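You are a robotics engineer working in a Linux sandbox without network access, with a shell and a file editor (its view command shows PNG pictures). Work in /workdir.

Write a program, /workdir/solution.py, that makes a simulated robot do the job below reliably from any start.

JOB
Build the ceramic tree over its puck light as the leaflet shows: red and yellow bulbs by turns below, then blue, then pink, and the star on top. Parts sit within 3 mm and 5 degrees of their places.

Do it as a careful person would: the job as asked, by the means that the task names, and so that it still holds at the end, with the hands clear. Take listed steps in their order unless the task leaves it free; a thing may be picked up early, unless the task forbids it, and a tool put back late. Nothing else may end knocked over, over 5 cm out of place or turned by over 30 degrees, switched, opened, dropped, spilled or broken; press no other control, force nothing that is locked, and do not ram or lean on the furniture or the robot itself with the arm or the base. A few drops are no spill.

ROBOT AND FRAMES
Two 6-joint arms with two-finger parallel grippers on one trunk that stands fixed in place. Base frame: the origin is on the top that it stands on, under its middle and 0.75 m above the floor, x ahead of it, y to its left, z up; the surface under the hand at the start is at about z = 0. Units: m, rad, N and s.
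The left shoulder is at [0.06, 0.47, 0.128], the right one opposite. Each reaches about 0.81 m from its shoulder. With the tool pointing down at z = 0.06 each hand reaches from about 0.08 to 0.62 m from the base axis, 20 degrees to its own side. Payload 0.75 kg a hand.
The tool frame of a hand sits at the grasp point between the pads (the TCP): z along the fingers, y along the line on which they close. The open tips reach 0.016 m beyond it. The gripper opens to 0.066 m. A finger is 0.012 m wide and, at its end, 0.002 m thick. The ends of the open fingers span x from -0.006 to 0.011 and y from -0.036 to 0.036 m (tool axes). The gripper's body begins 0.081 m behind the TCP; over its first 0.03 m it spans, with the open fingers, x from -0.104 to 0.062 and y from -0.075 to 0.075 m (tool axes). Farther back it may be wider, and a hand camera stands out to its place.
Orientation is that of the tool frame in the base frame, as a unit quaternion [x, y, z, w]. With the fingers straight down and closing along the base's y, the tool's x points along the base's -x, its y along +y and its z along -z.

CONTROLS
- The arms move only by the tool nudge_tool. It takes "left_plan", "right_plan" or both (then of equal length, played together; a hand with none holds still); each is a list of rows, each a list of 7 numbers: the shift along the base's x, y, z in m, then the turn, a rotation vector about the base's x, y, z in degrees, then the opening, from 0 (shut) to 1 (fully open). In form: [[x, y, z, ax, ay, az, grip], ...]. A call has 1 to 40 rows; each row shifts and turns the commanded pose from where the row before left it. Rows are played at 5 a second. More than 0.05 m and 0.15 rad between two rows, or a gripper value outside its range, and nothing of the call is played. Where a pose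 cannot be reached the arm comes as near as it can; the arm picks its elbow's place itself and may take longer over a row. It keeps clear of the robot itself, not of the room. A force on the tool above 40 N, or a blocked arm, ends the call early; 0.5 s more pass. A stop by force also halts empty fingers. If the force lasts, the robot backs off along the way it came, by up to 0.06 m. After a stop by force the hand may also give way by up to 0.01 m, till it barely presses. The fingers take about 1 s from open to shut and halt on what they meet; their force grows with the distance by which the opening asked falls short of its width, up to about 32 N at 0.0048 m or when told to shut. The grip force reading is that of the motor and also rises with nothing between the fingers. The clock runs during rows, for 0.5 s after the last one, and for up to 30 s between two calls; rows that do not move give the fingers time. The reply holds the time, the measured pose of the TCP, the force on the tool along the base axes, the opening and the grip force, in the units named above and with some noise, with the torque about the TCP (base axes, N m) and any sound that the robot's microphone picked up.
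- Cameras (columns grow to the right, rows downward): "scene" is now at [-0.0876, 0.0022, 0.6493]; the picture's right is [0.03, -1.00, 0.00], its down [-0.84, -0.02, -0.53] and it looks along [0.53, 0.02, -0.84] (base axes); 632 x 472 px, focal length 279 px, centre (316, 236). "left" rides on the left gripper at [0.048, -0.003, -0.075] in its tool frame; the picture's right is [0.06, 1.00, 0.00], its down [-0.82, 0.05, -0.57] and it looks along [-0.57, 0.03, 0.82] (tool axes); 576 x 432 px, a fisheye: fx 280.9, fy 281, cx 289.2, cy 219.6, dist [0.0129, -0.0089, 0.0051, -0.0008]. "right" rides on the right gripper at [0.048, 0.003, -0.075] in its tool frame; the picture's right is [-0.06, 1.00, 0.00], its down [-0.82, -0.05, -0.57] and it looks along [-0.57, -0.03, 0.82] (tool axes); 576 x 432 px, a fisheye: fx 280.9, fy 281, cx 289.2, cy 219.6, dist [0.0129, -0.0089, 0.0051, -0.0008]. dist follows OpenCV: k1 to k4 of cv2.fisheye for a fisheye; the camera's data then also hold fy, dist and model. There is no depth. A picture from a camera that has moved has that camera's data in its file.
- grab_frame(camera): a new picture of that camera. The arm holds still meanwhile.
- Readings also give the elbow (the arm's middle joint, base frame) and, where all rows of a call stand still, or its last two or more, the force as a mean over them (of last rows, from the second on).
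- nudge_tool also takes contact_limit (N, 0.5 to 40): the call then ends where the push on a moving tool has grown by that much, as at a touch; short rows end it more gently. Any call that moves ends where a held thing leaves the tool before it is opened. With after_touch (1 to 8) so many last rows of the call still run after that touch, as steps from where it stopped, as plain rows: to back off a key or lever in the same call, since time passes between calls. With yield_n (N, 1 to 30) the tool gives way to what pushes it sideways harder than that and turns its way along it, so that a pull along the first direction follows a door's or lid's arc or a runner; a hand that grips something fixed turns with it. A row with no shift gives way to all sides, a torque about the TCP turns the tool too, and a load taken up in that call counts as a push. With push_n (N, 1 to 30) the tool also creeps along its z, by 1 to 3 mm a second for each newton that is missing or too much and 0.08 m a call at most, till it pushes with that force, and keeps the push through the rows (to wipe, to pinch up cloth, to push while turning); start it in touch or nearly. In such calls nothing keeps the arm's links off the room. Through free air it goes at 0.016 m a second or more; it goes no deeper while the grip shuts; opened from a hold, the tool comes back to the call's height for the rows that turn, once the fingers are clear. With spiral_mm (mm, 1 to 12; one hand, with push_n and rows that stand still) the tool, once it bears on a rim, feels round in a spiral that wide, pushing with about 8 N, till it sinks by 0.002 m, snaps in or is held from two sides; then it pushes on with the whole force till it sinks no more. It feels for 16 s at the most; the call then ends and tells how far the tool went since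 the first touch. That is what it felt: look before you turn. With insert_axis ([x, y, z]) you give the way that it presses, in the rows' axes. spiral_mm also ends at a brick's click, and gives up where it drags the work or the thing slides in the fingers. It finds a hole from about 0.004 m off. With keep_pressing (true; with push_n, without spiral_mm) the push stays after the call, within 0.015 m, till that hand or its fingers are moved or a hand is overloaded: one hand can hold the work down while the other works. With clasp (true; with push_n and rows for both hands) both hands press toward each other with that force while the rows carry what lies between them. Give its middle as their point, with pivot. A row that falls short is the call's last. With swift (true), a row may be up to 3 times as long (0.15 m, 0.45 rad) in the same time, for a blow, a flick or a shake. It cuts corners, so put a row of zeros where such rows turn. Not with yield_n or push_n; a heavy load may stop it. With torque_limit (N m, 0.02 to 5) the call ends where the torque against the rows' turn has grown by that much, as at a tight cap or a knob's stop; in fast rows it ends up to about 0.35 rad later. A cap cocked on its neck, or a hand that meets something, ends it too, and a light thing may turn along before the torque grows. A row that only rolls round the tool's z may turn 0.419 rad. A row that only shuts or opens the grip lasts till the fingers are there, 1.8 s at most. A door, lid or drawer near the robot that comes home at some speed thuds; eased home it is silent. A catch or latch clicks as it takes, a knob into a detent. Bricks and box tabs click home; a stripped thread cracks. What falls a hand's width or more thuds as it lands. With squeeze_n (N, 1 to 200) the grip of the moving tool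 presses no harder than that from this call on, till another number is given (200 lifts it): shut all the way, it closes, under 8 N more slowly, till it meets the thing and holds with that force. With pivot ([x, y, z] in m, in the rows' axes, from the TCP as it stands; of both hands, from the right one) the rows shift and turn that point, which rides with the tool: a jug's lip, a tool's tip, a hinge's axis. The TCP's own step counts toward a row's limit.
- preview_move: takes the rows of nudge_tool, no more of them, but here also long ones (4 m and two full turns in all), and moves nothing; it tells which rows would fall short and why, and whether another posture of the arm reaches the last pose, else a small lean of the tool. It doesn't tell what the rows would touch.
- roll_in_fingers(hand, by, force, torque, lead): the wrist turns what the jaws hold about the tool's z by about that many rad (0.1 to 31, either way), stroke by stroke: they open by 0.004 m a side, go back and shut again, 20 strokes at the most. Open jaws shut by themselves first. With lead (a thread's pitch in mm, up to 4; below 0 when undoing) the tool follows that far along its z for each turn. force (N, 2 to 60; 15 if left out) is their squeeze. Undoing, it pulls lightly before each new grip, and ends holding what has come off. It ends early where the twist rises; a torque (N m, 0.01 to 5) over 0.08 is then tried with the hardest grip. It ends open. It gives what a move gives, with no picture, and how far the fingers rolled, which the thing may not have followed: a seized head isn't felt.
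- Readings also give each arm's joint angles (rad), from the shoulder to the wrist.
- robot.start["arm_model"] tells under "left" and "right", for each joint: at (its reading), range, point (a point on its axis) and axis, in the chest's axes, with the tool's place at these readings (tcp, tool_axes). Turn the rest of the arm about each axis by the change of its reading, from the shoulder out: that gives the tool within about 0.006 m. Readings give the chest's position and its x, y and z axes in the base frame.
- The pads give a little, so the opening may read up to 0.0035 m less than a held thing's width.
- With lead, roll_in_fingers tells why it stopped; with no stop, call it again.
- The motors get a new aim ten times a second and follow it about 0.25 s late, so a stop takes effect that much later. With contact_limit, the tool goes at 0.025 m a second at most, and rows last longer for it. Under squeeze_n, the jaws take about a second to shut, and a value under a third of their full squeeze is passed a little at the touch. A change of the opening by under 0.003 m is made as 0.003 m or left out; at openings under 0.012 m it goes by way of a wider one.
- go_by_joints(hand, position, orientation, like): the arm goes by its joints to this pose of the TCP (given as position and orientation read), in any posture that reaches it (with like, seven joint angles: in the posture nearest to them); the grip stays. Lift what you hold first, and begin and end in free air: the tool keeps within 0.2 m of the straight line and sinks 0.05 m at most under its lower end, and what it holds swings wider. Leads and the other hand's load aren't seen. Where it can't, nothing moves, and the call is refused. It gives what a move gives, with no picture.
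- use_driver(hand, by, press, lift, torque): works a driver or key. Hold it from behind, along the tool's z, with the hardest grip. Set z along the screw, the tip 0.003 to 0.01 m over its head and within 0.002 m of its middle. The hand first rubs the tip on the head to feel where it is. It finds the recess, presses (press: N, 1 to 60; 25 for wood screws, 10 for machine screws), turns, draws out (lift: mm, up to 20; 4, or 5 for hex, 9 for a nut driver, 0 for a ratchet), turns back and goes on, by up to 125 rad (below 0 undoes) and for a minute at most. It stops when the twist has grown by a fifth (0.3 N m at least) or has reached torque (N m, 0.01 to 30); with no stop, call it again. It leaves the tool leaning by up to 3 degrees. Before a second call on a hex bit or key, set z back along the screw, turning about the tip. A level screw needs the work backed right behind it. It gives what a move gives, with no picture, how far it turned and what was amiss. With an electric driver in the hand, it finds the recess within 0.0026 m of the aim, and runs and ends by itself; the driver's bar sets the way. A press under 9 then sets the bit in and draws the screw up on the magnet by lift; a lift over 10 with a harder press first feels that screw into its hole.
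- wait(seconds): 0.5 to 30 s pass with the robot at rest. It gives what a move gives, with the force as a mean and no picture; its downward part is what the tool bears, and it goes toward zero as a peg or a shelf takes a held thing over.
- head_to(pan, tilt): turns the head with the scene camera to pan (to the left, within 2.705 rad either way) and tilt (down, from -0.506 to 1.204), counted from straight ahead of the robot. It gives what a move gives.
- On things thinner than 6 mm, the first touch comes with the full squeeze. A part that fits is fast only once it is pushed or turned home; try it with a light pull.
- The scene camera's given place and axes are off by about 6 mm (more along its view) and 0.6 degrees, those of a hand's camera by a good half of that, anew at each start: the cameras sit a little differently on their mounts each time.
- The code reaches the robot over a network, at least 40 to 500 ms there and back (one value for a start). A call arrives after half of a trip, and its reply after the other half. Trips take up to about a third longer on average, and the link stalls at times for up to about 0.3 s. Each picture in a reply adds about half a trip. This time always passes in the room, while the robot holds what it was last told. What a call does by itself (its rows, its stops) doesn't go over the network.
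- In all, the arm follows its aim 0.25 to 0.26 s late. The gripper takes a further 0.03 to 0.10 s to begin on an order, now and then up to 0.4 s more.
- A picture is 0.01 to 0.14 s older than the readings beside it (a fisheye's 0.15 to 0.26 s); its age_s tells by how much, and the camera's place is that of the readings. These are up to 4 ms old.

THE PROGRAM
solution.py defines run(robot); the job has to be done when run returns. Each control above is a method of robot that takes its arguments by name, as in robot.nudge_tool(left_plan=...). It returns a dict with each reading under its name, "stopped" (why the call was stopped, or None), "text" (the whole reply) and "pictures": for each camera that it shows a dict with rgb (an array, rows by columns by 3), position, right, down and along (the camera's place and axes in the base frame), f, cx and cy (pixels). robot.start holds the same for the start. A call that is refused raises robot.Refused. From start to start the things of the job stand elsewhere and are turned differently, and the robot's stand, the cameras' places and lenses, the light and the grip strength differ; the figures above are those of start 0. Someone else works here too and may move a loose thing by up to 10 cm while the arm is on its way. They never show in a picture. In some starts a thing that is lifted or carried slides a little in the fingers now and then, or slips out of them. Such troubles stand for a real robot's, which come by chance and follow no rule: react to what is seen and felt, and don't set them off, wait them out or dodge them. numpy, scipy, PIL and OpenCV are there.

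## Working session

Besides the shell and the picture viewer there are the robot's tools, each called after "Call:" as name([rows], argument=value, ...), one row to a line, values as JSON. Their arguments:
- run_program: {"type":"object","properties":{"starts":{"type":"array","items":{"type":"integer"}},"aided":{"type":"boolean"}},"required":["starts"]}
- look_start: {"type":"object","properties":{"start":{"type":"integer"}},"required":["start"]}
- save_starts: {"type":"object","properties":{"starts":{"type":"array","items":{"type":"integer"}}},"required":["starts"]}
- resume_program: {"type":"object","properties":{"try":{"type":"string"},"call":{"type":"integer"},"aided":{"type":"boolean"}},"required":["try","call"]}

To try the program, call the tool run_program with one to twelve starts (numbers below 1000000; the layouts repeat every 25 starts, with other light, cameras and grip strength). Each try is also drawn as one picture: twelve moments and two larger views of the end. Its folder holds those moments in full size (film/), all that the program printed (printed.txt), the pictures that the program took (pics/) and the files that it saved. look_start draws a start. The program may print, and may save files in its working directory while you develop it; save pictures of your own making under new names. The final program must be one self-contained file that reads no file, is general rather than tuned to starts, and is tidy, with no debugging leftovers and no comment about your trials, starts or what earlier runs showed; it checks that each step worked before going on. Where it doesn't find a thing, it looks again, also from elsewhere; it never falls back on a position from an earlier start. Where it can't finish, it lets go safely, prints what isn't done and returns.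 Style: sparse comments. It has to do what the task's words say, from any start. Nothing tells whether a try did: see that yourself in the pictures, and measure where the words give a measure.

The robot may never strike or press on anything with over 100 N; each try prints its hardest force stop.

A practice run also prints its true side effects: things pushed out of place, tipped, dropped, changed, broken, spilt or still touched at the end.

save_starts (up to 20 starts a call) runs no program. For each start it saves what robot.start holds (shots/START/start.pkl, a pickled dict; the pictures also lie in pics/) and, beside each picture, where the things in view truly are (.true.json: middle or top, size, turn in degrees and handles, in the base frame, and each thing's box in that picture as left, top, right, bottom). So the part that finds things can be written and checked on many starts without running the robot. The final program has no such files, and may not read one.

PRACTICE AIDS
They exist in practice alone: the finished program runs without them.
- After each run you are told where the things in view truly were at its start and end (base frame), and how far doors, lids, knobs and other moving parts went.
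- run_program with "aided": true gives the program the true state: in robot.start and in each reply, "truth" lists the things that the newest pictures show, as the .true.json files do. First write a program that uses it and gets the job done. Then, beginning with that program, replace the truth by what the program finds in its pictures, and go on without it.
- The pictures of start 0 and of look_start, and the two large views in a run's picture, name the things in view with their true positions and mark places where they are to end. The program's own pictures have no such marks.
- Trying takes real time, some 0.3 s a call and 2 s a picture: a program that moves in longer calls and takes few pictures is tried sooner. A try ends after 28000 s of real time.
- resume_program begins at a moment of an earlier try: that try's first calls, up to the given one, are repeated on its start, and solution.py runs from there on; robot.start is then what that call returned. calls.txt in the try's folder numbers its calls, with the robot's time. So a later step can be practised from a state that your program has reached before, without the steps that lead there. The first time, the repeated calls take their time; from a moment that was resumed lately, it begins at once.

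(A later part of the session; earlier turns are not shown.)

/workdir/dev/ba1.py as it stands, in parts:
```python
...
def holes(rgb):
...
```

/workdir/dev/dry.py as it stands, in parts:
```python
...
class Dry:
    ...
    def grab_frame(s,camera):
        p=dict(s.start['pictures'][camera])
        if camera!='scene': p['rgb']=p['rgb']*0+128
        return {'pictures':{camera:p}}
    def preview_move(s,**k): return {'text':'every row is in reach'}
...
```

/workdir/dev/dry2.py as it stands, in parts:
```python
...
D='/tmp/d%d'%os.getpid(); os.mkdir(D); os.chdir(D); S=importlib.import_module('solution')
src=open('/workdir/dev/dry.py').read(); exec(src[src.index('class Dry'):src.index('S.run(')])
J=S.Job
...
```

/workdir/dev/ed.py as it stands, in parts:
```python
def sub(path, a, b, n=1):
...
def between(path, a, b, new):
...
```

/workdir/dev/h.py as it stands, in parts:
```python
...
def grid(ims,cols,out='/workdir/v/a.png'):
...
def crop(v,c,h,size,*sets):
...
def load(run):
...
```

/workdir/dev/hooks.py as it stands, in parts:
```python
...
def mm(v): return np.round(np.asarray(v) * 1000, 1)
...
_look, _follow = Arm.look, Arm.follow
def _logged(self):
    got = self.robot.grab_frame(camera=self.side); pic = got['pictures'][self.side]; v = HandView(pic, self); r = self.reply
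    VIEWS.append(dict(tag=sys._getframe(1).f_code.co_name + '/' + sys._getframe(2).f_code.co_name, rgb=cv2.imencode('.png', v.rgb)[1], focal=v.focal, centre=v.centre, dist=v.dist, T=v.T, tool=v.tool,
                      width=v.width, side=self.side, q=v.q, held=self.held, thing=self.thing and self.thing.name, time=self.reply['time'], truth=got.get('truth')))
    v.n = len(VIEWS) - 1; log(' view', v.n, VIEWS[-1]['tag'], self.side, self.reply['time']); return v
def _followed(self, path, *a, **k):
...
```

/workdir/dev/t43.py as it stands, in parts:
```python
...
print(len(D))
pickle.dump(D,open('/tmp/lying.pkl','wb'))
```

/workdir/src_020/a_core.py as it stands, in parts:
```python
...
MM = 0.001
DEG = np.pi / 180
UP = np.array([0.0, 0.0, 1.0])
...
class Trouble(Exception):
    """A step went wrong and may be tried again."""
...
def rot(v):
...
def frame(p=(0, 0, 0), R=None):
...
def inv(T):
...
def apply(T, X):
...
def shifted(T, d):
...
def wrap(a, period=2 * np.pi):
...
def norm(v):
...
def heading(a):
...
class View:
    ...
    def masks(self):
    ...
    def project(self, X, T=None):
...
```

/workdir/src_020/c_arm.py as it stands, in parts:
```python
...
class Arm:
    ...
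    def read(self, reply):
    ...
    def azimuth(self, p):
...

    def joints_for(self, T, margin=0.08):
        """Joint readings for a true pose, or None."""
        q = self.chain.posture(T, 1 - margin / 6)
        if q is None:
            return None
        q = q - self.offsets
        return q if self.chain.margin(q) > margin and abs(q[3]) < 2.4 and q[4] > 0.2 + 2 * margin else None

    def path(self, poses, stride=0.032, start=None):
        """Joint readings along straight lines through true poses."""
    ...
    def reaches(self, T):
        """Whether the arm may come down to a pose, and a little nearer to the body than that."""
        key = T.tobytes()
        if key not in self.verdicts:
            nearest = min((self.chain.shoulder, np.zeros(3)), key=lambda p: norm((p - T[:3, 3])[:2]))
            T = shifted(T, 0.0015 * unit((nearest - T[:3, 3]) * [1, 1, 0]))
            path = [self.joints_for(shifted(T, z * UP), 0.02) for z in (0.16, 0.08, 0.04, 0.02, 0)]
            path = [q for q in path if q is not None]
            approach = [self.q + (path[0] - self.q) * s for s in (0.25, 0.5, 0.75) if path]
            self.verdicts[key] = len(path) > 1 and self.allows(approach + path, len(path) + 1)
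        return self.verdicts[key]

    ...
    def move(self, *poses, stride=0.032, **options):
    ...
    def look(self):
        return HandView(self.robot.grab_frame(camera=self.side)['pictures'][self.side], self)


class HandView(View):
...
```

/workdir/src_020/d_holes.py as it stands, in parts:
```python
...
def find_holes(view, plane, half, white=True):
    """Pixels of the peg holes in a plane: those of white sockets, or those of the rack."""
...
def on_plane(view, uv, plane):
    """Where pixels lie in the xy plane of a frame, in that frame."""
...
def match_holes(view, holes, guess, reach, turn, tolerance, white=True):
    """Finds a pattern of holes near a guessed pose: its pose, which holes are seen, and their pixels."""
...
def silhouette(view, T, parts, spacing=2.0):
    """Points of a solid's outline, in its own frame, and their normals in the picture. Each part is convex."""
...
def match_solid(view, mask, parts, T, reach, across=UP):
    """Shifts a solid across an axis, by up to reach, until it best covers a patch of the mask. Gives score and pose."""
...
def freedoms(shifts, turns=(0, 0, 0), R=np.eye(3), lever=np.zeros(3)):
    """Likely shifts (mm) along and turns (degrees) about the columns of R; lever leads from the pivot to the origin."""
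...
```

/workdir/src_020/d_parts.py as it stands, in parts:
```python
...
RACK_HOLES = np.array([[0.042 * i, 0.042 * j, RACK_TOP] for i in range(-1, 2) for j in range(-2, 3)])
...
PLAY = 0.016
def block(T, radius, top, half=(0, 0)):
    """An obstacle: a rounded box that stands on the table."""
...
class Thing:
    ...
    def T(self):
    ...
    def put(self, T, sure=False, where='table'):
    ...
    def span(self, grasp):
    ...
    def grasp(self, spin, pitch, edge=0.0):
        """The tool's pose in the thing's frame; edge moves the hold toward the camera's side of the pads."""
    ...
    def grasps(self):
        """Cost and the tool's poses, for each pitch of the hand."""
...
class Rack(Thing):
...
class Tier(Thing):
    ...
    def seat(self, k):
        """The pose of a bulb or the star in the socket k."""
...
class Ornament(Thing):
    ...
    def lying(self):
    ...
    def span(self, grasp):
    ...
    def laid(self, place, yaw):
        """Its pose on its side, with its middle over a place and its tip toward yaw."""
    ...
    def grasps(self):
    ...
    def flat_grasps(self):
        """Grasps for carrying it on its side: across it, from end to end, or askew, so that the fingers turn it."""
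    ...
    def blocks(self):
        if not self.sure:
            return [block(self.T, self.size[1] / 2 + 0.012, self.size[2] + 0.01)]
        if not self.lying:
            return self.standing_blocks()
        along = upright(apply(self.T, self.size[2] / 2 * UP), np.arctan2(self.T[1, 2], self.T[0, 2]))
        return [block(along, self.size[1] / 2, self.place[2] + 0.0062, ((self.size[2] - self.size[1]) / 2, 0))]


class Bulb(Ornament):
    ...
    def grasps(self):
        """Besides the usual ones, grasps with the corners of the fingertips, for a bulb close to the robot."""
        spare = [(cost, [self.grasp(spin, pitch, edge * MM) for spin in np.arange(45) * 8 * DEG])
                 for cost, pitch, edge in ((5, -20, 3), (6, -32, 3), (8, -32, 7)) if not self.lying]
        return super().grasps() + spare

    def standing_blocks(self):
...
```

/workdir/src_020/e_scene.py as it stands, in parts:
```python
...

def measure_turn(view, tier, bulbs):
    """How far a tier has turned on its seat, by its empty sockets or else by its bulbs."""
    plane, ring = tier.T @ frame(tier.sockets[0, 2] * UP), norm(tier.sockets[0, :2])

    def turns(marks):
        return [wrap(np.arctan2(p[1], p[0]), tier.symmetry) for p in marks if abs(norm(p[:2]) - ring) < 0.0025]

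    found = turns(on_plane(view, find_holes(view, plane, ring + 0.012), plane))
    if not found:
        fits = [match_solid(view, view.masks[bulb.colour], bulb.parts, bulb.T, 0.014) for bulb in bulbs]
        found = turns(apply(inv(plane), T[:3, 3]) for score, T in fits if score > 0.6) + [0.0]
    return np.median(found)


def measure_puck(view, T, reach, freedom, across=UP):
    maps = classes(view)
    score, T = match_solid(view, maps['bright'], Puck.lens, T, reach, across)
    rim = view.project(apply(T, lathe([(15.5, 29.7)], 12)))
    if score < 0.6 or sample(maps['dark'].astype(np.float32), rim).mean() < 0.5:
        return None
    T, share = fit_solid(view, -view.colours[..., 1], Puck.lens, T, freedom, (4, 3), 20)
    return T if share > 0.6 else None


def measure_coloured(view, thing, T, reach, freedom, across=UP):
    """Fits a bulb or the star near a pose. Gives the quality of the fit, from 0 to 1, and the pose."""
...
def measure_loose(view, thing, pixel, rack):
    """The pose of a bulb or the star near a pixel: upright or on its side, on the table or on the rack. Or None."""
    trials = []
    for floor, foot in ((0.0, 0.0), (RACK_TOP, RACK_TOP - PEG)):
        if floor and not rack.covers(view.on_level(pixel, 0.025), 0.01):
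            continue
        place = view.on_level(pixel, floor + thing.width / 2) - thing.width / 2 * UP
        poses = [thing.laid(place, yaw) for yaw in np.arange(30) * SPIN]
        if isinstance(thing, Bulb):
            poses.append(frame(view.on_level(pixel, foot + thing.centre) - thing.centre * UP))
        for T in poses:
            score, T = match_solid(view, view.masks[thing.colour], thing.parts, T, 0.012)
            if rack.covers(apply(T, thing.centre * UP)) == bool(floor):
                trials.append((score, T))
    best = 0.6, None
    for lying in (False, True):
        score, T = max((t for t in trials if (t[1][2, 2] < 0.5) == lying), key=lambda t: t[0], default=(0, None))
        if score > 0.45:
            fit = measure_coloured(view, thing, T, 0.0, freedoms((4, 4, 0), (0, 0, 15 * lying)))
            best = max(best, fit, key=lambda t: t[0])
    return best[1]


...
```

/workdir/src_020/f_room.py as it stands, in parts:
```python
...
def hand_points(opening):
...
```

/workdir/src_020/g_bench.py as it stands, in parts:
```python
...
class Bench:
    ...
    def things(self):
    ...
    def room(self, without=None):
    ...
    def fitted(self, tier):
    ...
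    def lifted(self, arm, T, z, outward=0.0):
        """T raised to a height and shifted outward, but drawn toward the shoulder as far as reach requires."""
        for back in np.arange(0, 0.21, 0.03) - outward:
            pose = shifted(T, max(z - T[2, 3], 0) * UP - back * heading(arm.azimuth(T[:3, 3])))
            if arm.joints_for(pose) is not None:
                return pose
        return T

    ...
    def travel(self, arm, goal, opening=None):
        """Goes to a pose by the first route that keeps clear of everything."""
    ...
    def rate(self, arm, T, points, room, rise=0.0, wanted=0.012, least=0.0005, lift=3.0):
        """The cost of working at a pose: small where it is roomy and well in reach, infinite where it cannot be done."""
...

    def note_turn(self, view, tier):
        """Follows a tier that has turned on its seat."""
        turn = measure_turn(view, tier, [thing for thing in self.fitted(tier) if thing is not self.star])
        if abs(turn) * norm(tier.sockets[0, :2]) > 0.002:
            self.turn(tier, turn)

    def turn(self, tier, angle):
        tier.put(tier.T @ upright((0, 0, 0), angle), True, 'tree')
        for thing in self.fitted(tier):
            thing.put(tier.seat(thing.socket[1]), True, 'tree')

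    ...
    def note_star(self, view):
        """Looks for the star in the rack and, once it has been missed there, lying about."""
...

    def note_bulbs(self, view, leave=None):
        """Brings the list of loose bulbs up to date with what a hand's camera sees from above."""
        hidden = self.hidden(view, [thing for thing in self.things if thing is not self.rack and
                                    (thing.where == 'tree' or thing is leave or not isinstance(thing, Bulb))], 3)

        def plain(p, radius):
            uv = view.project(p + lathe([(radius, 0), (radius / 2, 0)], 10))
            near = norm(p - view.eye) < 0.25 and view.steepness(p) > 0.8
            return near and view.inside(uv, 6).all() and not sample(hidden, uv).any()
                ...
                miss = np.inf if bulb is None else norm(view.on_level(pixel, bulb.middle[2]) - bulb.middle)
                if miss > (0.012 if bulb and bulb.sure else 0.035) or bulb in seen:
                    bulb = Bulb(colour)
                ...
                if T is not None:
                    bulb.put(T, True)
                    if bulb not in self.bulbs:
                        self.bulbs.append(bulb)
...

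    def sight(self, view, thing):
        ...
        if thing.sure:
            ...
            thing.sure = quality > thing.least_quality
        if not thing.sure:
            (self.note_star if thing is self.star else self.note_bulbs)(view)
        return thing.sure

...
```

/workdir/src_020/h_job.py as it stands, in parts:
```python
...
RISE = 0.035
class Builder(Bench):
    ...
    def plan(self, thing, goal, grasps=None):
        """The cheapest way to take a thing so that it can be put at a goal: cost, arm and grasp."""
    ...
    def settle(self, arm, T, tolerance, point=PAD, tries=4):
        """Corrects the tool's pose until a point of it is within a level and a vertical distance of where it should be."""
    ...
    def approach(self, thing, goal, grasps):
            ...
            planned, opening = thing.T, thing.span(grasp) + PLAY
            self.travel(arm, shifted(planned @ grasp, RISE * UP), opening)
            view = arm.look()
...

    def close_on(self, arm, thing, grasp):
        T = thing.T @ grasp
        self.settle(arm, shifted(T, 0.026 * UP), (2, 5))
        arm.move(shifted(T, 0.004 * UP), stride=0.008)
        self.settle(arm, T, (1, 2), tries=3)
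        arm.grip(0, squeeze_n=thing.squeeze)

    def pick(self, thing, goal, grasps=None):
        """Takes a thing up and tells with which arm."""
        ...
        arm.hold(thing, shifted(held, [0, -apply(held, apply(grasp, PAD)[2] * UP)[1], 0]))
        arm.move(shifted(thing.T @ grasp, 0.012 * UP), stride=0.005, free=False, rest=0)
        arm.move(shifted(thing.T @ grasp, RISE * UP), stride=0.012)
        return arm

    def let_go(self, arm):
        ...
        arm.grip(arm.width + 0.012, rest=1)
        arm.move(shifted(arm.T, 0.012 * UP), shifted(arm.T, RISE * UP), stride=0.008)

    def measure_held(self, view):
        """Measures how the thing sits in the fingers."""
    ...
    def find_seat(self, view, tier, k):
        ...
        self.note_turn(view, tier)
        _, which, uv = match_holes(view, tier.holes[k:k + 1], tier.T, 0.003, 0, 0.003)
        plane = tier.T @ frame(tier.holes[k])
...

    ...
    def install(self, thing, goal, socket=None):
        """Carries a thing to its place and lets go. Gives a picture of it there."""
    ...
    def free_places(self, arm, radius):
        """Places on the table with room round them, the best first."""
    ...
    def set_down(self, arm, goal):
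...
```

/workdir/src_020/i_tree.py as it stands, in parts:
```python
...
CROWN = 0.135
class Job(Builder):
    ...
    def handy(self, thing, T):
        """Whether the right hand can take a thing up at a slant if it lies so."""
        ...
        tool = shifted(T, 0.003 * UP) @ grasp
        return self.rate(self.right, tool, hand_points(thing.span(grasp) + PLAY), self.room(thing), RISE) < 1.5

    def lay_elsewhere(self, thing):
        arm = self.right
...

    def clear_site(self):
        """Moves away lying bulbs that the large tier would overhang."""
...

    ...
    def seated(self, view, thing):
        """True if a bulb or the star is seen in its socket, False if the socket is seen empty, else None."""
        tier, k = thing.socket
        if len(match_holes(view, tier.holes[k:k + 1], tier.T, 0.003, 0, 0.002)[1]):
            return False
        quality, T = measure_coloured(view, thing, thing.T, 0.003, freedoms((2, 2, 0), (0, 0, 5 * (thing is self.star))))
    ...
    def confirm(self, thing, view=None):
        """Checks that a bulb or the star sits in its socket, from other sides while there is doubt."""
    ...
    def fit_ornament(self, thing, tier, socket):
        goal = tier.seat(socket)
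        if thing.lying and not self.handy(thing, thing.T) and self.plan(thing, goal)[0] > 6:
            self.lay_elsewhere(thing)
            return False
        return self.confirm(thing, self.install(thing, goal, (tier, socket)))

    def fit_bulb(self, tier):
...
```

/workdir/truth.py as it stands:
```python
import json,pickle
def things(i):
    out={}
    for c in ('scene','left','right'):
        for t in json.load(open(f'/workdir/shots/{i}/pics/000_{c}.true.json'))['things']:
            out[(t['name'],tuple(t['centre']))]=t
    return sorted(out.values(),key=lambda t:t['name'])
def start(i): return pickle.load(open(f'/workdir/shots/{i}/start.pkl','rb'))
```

```bash
cd /workdir/dev && cat > p1.py <<'EOF'
from ed import *
between('e_scene.py','def measure_turn','def measure_puck','''def measure_turn(view, tier, sockets, bulbs):
    """How far a tier has plainly turned on its seat, by its empty sockets or else by its bulbs."""
    ring = norm(tier.sockets[0, :2])

    def turns(marks):
        marks = [apply(inv(tier.T), p) for p in marks]
        return [wrap(np.arctan2(p[1], p[0]), tier.symmetry) for p in marks if abs(norm(p[:2]) - ring) < 0.0025]

    found, least = turns(sockets), 0.002
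    if not found:
        fits = [match_solid(view, view.masks[bulb.colour], bulb.parts, bulb.T, 0.014) for bulb in bulbs]
        found, least = turns(T[:3, 3] for score, T in fits if score > 0.6) + [0.0], 0.003
    return np.median(found) if abs(np.median(found)) * ring > least else 0.0


''')
sub('e_scene.py','''        if score > 0.45:
            fit = measure_coloured(view, thing, T, 0.0, freedoms((4, 4, 0), (0, 0, 15 * lying)))
            best = max(best, fit, key=lambda t: t[0])
''','''        for turn in (0, np.pi)[:(score > 0.45) * (1 + lying)]:
            start = T @ frame(thing.centre * UP, rot([turn, 0, 0])) @ frame(-thing.centre * UP)
            fit = measure_coloured(view, thing, start, 0.003, freedoms((4, 4, 0), (0, 0, 15 * lying)))
            best = max(best, fit, key=lambda t: t[0])
''')
between('g_bench.py','    def note_turn','    def turn(','''    def open_sockets(self, view, plane, half):
        """The places of the empty sockets that are seen in a plane. The star's socket may lie in line with it."""
        uv = find_holes(view, plane, half)
        crown = self.tiers[-1].T @ frame(self.tiers[-1].holes[-1])
        if crown[2, 3] > plane[2, 3] + 0.01:
            uv = uv[norm(on_plane(view, uv, crown)) > 0.008]
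        return apply(plane, on_plane(view, uv, plane))

    def open_socket(self, view, tier, k, tolerance):
        """How far the socket k is from where it is thought to be, if it is seen empty; else None."""
        plane = tier.T @ frame(tier.holes[k])
        misses = self.open_sockets(view, plane, 0.015) - plane[:3, 3]
        return min(misses[norm(misses) < tolerance], key=norm, default=None)

    def note_turn(self, view, tier):
        """Follows a tier that has turned on its seat."""
        sockets = self.open_sockets(view, tier.T @ frame(tier.sockets[0, 2] * UP), norm(tier.sockets[0, :2]) + 0.012)
        turn = measure_turn(view, tier, sockets, [thing for thing in self.fitted(tier) if thing is not self.star])
        if turn:
            self.turn(tier, turn)

''')
between('h_job.py','        _, which, uv = match_holes(view, tier.holes[k:k + 1]','    def aim','''        miss = self.open_socket(view, tier, k, 0.003)
        return None if miss is None else shifted(tier.seat(k), miss)

''')
sub('i_tree.py','''        tier, k = thing.socket
        if len(match_holes(view, tier.holes[k:k + 1], tier.T, 0.003, 0, 0.002)[1]):
''','''        if self.open_socket(view, *thing.socket, 0.002) is not None:
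''')
sub('g_bench.py','def note_bulbs(self, view, leave=None):','def note_bulbs(self, view, leave=None, wanted=None):')
sub('g_bench.py','''                    bulb.put(T, True)
''','''                    # Which way a bulb lies is plain only from near by.
                    bulb.put(T, T[2, 2] > 0.5 or bulb is wanted or norm(place - view.eye) < 0.19)
''')
sub('g_bench.py','''        if not thing.sure:
            (self.note_star if thing is self.star else self.note_bulbs)(view)
''','''        if not thing.sure and thing is self.star:
            self.note_star(view)
        elif not thing.sure:
            self.note_bulbs(view, wanted=thing)
''')
sub('d_parts.py','return [block(self.T, self.size[1] / 2 + 0.012, self.size[2] + 0.01)]','return [block(frame(self.middle), self.size[1] / 2 + 0.012, self.size[2] + 0.01)]')
sub('i_tree.py','''        return self.rate(self.right, tool, hand_points(thing.span(grasp) + PLAY), self.room(thing), RISE) < 1.5
''','''        cost = self.rate(self.right, tool, hand_points(thing.span(grasp) + PLAY), self.room(thing), RISE)
        return cost < 1.5 and self.right.reaches(T @ grasp)
''')
EOF
python3 p1.py && cd .. && ./build.sh && cd dev && cat h.py | head -40 && cat > t50.py <<'EOF'
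from h import *
D=pickle.load(open('/tmp/lying.pkl','rb'))
rack=Rack('rack',RACK_HOLES); rack.put(frame([5,5,0]),True)
for run,n,col,c,yaw,p,v in D:
    b=Bulb(col); T=measure_loose(v,b,c,rack)
    print(run,n,col,'d %.0f'%(norm(p-v.eye)*1000), None if T is None else (round(T[2,2],1), round(np.degrees(wrap(np.arctan2(T[1,2],T[0,2])-yaw*DEG))), np.round((apply(T,0.01825*UP)-p)*1000,1)))
    v.__dict__.pop('masks',None); v.__dict__.pop('colours',None)
EOF
python3 t50.py
```

```text
import sys,pickle,time; sys.path[:0]=['/workdir','/workdir/dev']
from sol import *
import sol
from truth import *
np.set_printoptions(precision=3,suppress=True,linewidth=170)
class Fake:
    def __init__(s,start): s.start=start
def mkview(arm,e):
    arm.read(e['r']); v=View(e['pic'],arm.T@arm.mount); v.q,v.arm,v.tool,v.width=arm.q,arm,arm.T,arm.width; return v
def repose(v):
    a=v.arm; v.tool=a.chain.pose(v.q+a.offsets); v.T=v.tool@a.mount; return v
def bgr(v): return np.ascontiguousarray(np.clip(v.colours,0,255).astype('u1')[...,::-1])
def grid(ims,cols,out='/workdir/v/a.png'):
    ims=list(ims)
    while len(ims)%cols: ims.append(ims[0]*0)
    cv2.imwrite(out,np.vstack([np.hstack(ims[i:i+cols]) for i in range(0,len(ims),cols)]))
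def crop(v,c,h,size,*sets):
    s=size/(2*h); M=np.array([[s,0,-(c[0]-h)*s],[0,s,-(c[1]-h)*s]]); im=cv2.warpAffine(bgr(v),M,(size,size),flags=cv2.INTER_CUBIC)
    for uv,col in zip(sets,[(0,255,0),(255,255,0),(0,0,255)]):
        for p in np.reshape(uv,(-1,2)): cv2.circle(im,tuple(np.round((M@[p[0],p[1],1])*16).astype(int).tolist()),16,col,-1,cv2.LINE_AA,4)
    return im
def load(run):
    V,X=pickle.load(open(f'/workdir/runs/{run}/views.pkl','rb')); out=[]
    for d in V:
        v=View.__new__(View); v.__dict__.update(d); out.append(v)
        if v.rgb.ndim<3: v.rgb=cv2.imdecode(v.rgb,1)
    return out,X
020_start21 5 yellow d 206 (np.float64(0.0), -92, array([-10.4,  -7.8,   0.1]))
020_start21 12 yellow d 259 (np.float64(0.0), -91, array([ 0.2, -3.3,  0.1]))
020_start21 13 yellow d 225 (np.float64(-0.0), 89, array([ 1.1, -2.2,  0.1]))
020_start21 14 yellow d 244 None
020_start21 14 yellow d 222 (np.float64(0.0), -90, array([ 0.4, -2.5,  0.1]))
020_start21 14 blue d 216 (np.float64(0.0), -90, array([ 0.7, -2.4,  0.1]))
020_start21 15 yellow d 178 (np.float64(0.0), -90, array([ 2.1, -3.3,  0.1]))
020_start21 15 blue d 175 (np.float64(0.0), -90, array([ 2.4, -3.4,  0.1]))
020_start21 16 yellow d 172 (np.float64(0.0), -90, array([ 1.9, -2.7,  0.1]))
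020_start21 16 blue d 177 (np.float64(0.0), -90, array([ 2.2, -2.9,  0.1]))
020_start21 17 yellow d 187 (np.float64(0.0), -91, array([ 1.5, -3. ,  0.1]))
020_start21 17 blue d 176 (np.float64(0.0), -90, array([ 1.8, -3. ,  0.1]))
020_start21 21 blue d 129 (np.float64(0.0), -90, array([ 2. , -2.9,  0.1]))
020_start21 22 blue d 130 (np.float64(0.0), -90, array([ 1.8, -2.9,  0.1]))
020_start21 23 blue d 166 (np.float64(0.0), -89, array([-1.2, -2.5,  0.1]))
020_start21 24 yellow d 128 (np.float64(0.0), -90, array([ 1. , -2.8,  0.1]))
020_start21 25 yellow d 166 (np.float64(0.0), -90, array([-1.2, -2.3,  0.1]))
020_start21 41 yellow d 129 (np.float64(0.0), 90, array([ 0.1, -3.2,  0.1]))
020_start21 42 yellow d 165 (np.float64(0.0), 90, array([ 0.5, -3.5,  0.1]))
020_start3 14 red d 238 (np.float64(0.0), -90, array([-1.6, -0.7,  0.1]))
020_start3 17 red d 181 (np.float64(0.0), -90, array([-1.6, -1.8,  0.1]))
020_start3 36 red d 127 (np.float64(0.0), -91, array([-2. , -1.9,  0.1]))
020_start3 37 red d 162 (np.float64(0.0), -91, array([ 1.1, -1.3,  0.1]))
020_start6 8 pink d 244 (np.float64(0.0), -88, array([8.6, 5.2, 0.1]))
020_start6 12 pink d 243 (np.float64(-0.0), -90, array([8.4, 0.3, 0.1]))
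020_start6 13 pink d 239 (np.float64(0.0), -89, array([ 8.1, -0.2,  0.1]))
020_start6 14 pink d 240 (np.float64(-0.0), -89, array([9.1, 0.5, 0.1]))
020_start6 16 pink d 181 (np.float64(0.0), -90, array([ 9.4, -0.8,  0.1]))
020_start6 104 pink d 160 (np.float64(0.0), 91, array([ 8.3, -1.8,  0.1]))
020_start9 13 blue d 259 (np.float64(0.0), -90, array([-0.9, -1.7,  0.1]))
020_start9 63 blue d 130 (np.float64(0.0), -90, array([-1. , -0.4,  0.1]))
020_start9 64 blue d 133 (np.float64(0.0), -90, array([-0.7, -0.4,  0.1]))
020_start9 65 blue d 165 (np.float64(0.0), -91, array([ 0.7, -1.8,  0.1]))
```

```bash
cd /workdir/dev && cat > t50.py <<'EOF'
from h import *
D=pickle.load(open('/tmp/lying.pkl','rb'))
rack=Rack('rack',RACK_HOLES); rack.put(frame([5,5,0]),True); ims=[]
for run,n,col,c,yaw,p,v in D:
    b=Bulb(col); T=measure_loose(v,b,c,rack)
    if T is not None:
        P,_=silhouette(v,T,b.parts); im=crop(v,c,40,170,v.project(apply(T,P))[::2]); cv2.putText(im,'%s %d %.0f'%(run[9:],n,norm(p-v.eye)*1000),(2,12),0,0.45,(0,0,0)); ims.append(im)
    v.__dict__.pop('masks',None); v.__dict__.pop('colours',None)
grid(ims,8)
EOF
python3 t50.py
```

```text
(no output)
```

View /workdir/v/a.png

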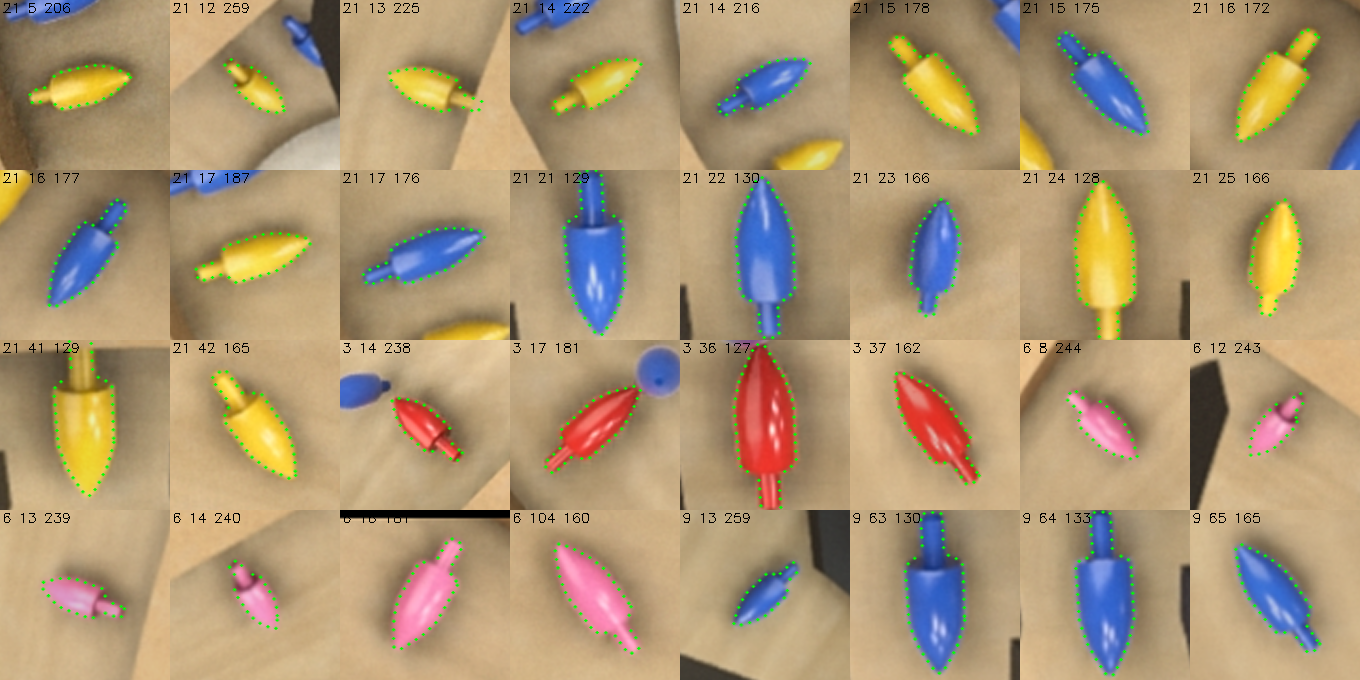

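```bash
cd /workdir/dev && cat > p2.py <<'EOF'
from ed import *
sub('c_arm.py','''    def joints_for(self''','''    def raised(self, T, height):
        """T lifted by a height. Close to the shoulder it is drawn back along the fingers, if that leads outward."""
        out, back = (T[:3, 3] - self.chain.shoulder)[:2], -T[:3, 2]
        way = back if norm(out) < 0.135 and back[:2] @ out > 0 and back[2] > 0.6 else UP
        return shifted(T, way * height / way[2])

    def joints_for(self''')
sub('c_arm.py','self.joints_for(shifted(T, z * UP), 0.02) for z','self.joints_for(self.raised(T, z), 0.02) for z')
sub('c_arm.py','''        return HandView(self.robot.grab_frame(camera=self.side)['pictures'][self.side], self)
''','''        """A picture from the hand, taken once the arm has come to rest."""
        for _ in range(3):
            place = self.place
            self.read(self.robot.grab_frame(camera=self.side))
            if norm(self.place - place) < 0.0004:
                break
        return HandView(self.reply['pictures'][self.side], self)
''')
sub('g_bench.py','pose = shifted(T, max(z - T[2, 3], 0) * UP - back * heading(arm.azimuth(T[:3, 3])))','pose = shifted(arm.raised(T, max(z - T[2, 3], 0)), -back * heading(arm.azimuth(T[:3, 3])))')
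sub('h_job.py','self.travel(arm, shifted(planned @ grasp, RISE * UP), opening)','self.travel(arm, arm.raised(planned @ grasp, RISE), opening)')
sub('h_job.py','''        self.settle(arm, shifted(T, 0.026 * UP), (2, 5))
        arm.move(shifted(T, 0.004 * UP), stride=0.008)
''','''        self.settle(arm, arm.raised(T, 0.026), (2, 5))
        arm.move(arm.raised(T, 0.004), stride=0.008)
''')
sub('h_job.py','''        arm.move(shifted(thing.T @ grasp, 0.012 * UP), stride=0.005, free=False, rest=0)
        arm.move(shifted(thing.T @ grasp, RISE * UP), stride=0.012)
''','''        arm.move(arm.raised(thing.T @ grasp, 0.012), stride=0.005, free=False, rest=0)
        arm.move(arm.raised(thing.T @ grasp, RISE), stride=0.012)
''')
sub('h_job.py','arm.move(shifted(arm.T, 0.012 * UP), shifted(arm.T, RISE * UP), stride=0.008)','arm.move(arm.raised(arm.T, 0.012), arm.raised(arm.T, RISE), stride=0.008)')
sub('d_parts.py','''        spare = [(cost, [self.grasp(spin, pitch, edge * MM) for spin in np.arange(45) * 8 * DEG])
                 for cost, pitch, edge in ((5, -20, 3), (6, -32, 3), (8, -32, 7)) if not self.lying]
        return super().grasps() + spare
''','''        kinds = () if self.lying else ((5, -20, 3, 0), (6, -32, 3, 2), (8, -32, 7, 2), (9, -45, 7, 3))
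        return super().grasps() + [
            (cost, [shifted(self.grasp(spin, pitch, edge * MM), -lower * MM * UP) for spin in np.arange(45) * 8 * DEG])
            for cost, pitch, edge, lower in kinds]
''')
between('i_tree.py','    def lay_elsewhere','    def clear_site','''    def spare_places(self):
        return [p for p in self.free_places(self.right, 0.03) if norm(p - self.base.place) > CROWN + 0.02][:90:3]

    def lay_elsewhere(self, thing):
        for place in self.spare_places():
            for turn in (0, 30, -30, 60, -60, 90, -90):
                T = thing.laid(place, self.right.azimuth(place) + np.pi + turn * DEG)
                raised = shifted(T, 0.003 * UP)
                if self.handy(thing, T) and self.plan(thing, raised, thing.flat_grasps())[1]:
                    self.set_down(self.pick(thing, raised, thing.flat_grasps()), T)
                    return
        raise Trouble('the %s cannot be taken where it lies' % thing.name)

    def stand_elsewhere(self, bulb):
        """Stands a bulb on the open table, where it can be gripped anew."""
        for place in self.spare_places()[:4]:
            raised = frame(place + 0.003 * UP)
            if self.plan(bulb, raised)[1]:
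                arm = self.pick(bulb, raised)
                self.measure_held(arm.look())
                self.set_down(arm, frame(place))
                return
        raise Trouble('the %s cannot be taken where it is' % bulb.name)

''')
sub('i_tree.py','''        if thing.lying and not self.handy(thing, thing.T) and self.plan(thing, goal)[0] > 6:
            self.lay_elsewhere(thing)
            return False
        return self.confirm(thing, self.install(thing, goal, (tier, socket)))
''','''        cost = self.plan(thing, goal)[0]
        if cost > 6 and thing.lying and not self.handy(thing, thing.T):
            self.lay_elsewhere(thing)
        elif cost > 12 and thing is not self.star:
            self.stand_elsewhere(thing)
        else:
            return self.confirm(thing, self.install(thing, goal, (tier, socket)))
        return False
''')
sub('/workdir/dev/hooks.py',"got = self.robot.grab_frame(camera=self.side); pic = got['pictures'][self.side]; v = HandView(pic, self); r = self.reply","p0, t0 = self.place, self.reply['time']; v = _look(self); got = self.reply")
sub('/workdir/dev/hooks.py',"self.side, self.reply['time']); return v","self.side, self.reply['time'], 'dt %.1f' % (self.reply['time'] - t0), 'crept', mm(self.place - p0)); return v")
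sub('/workdir/dev/dry.py',"return {'pictures':{camera:p}}","return dict(s.r,pictures={camera:p})")
EOF
python3 p2.py; cd ..; ./mk.sh dev/full.py && cd dev && (python3 dry2.py 22 21 & python3 dry2.py 6 13; wait); python3 - <<'EOF'
import sys; sys.path[:0]=['/workdir']
from truth import *
import numpy as np
for i in range(25):
    b=[(round(np.hypot(x['centre'][0]-0.06,x['centre'][1]+0.47)*1000),round(x['centre'][2]*1000)) for x in things(i) if 'bulb' in x['name']]
    print(i,sorted(b)[:2],end=' | ')
EOF
```

```text
== start 6
The tree is built.
costly 
sim 680 s, cpu 25 s, views 95
== start 13
The tree is built.
costly pin:3.3/10 pin:7.17/10
sim 684 s, cpu 27 s, views 95
== start 22
The tree is built.
costly blu:1.72/15
sim 681 s, cpu 27 s, views 95
== start 21
redo fit_bulb 248.3
The tree is built.
costly yel:6.69/90
sim 776 s, cpu 34 s, views 101
0 [(226, 19), (229, 26)] | 1 [(211, 19), (213, 19)] | 2 [(131, 19), (161, 19)] | 3 [(163, 19), (183, 6)] | 4 [(138, 6), (209, 19)] | 5 [(146, 19), (220, 19)] | 6 [(192, 26), (217, 26)] | 7 [(125, 6), (180, 19)] | 8 [(235, 19), (250, 19)] | 9 [(137, 6), (217, 26)] | 10 [(217, 26), (244, 19)] | 11 [(152, 26), (176, 19)] | 12 [(172, 19), (222, 19)] | 13 [(169, 19), (257, 26)] | 14 [(144, 19), (192, 19)] | 15 [(176, 19), (250, 26)] | 16 [(150, 19), (204, 19)] | 17 [(150, 19), (220, 19)] | 18 [(238, 26), (256, 26)] | 19 [(125, 19), (184, 19)] | 20 [(173, 19), (181, 19)] | 21 [(127, 19), (217, 26)] | 22 [(117, 19), (194, 19)] | 23 [(148, 6), (214, 19)] | 24 [(166, 19), (205, 19)] | 
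```

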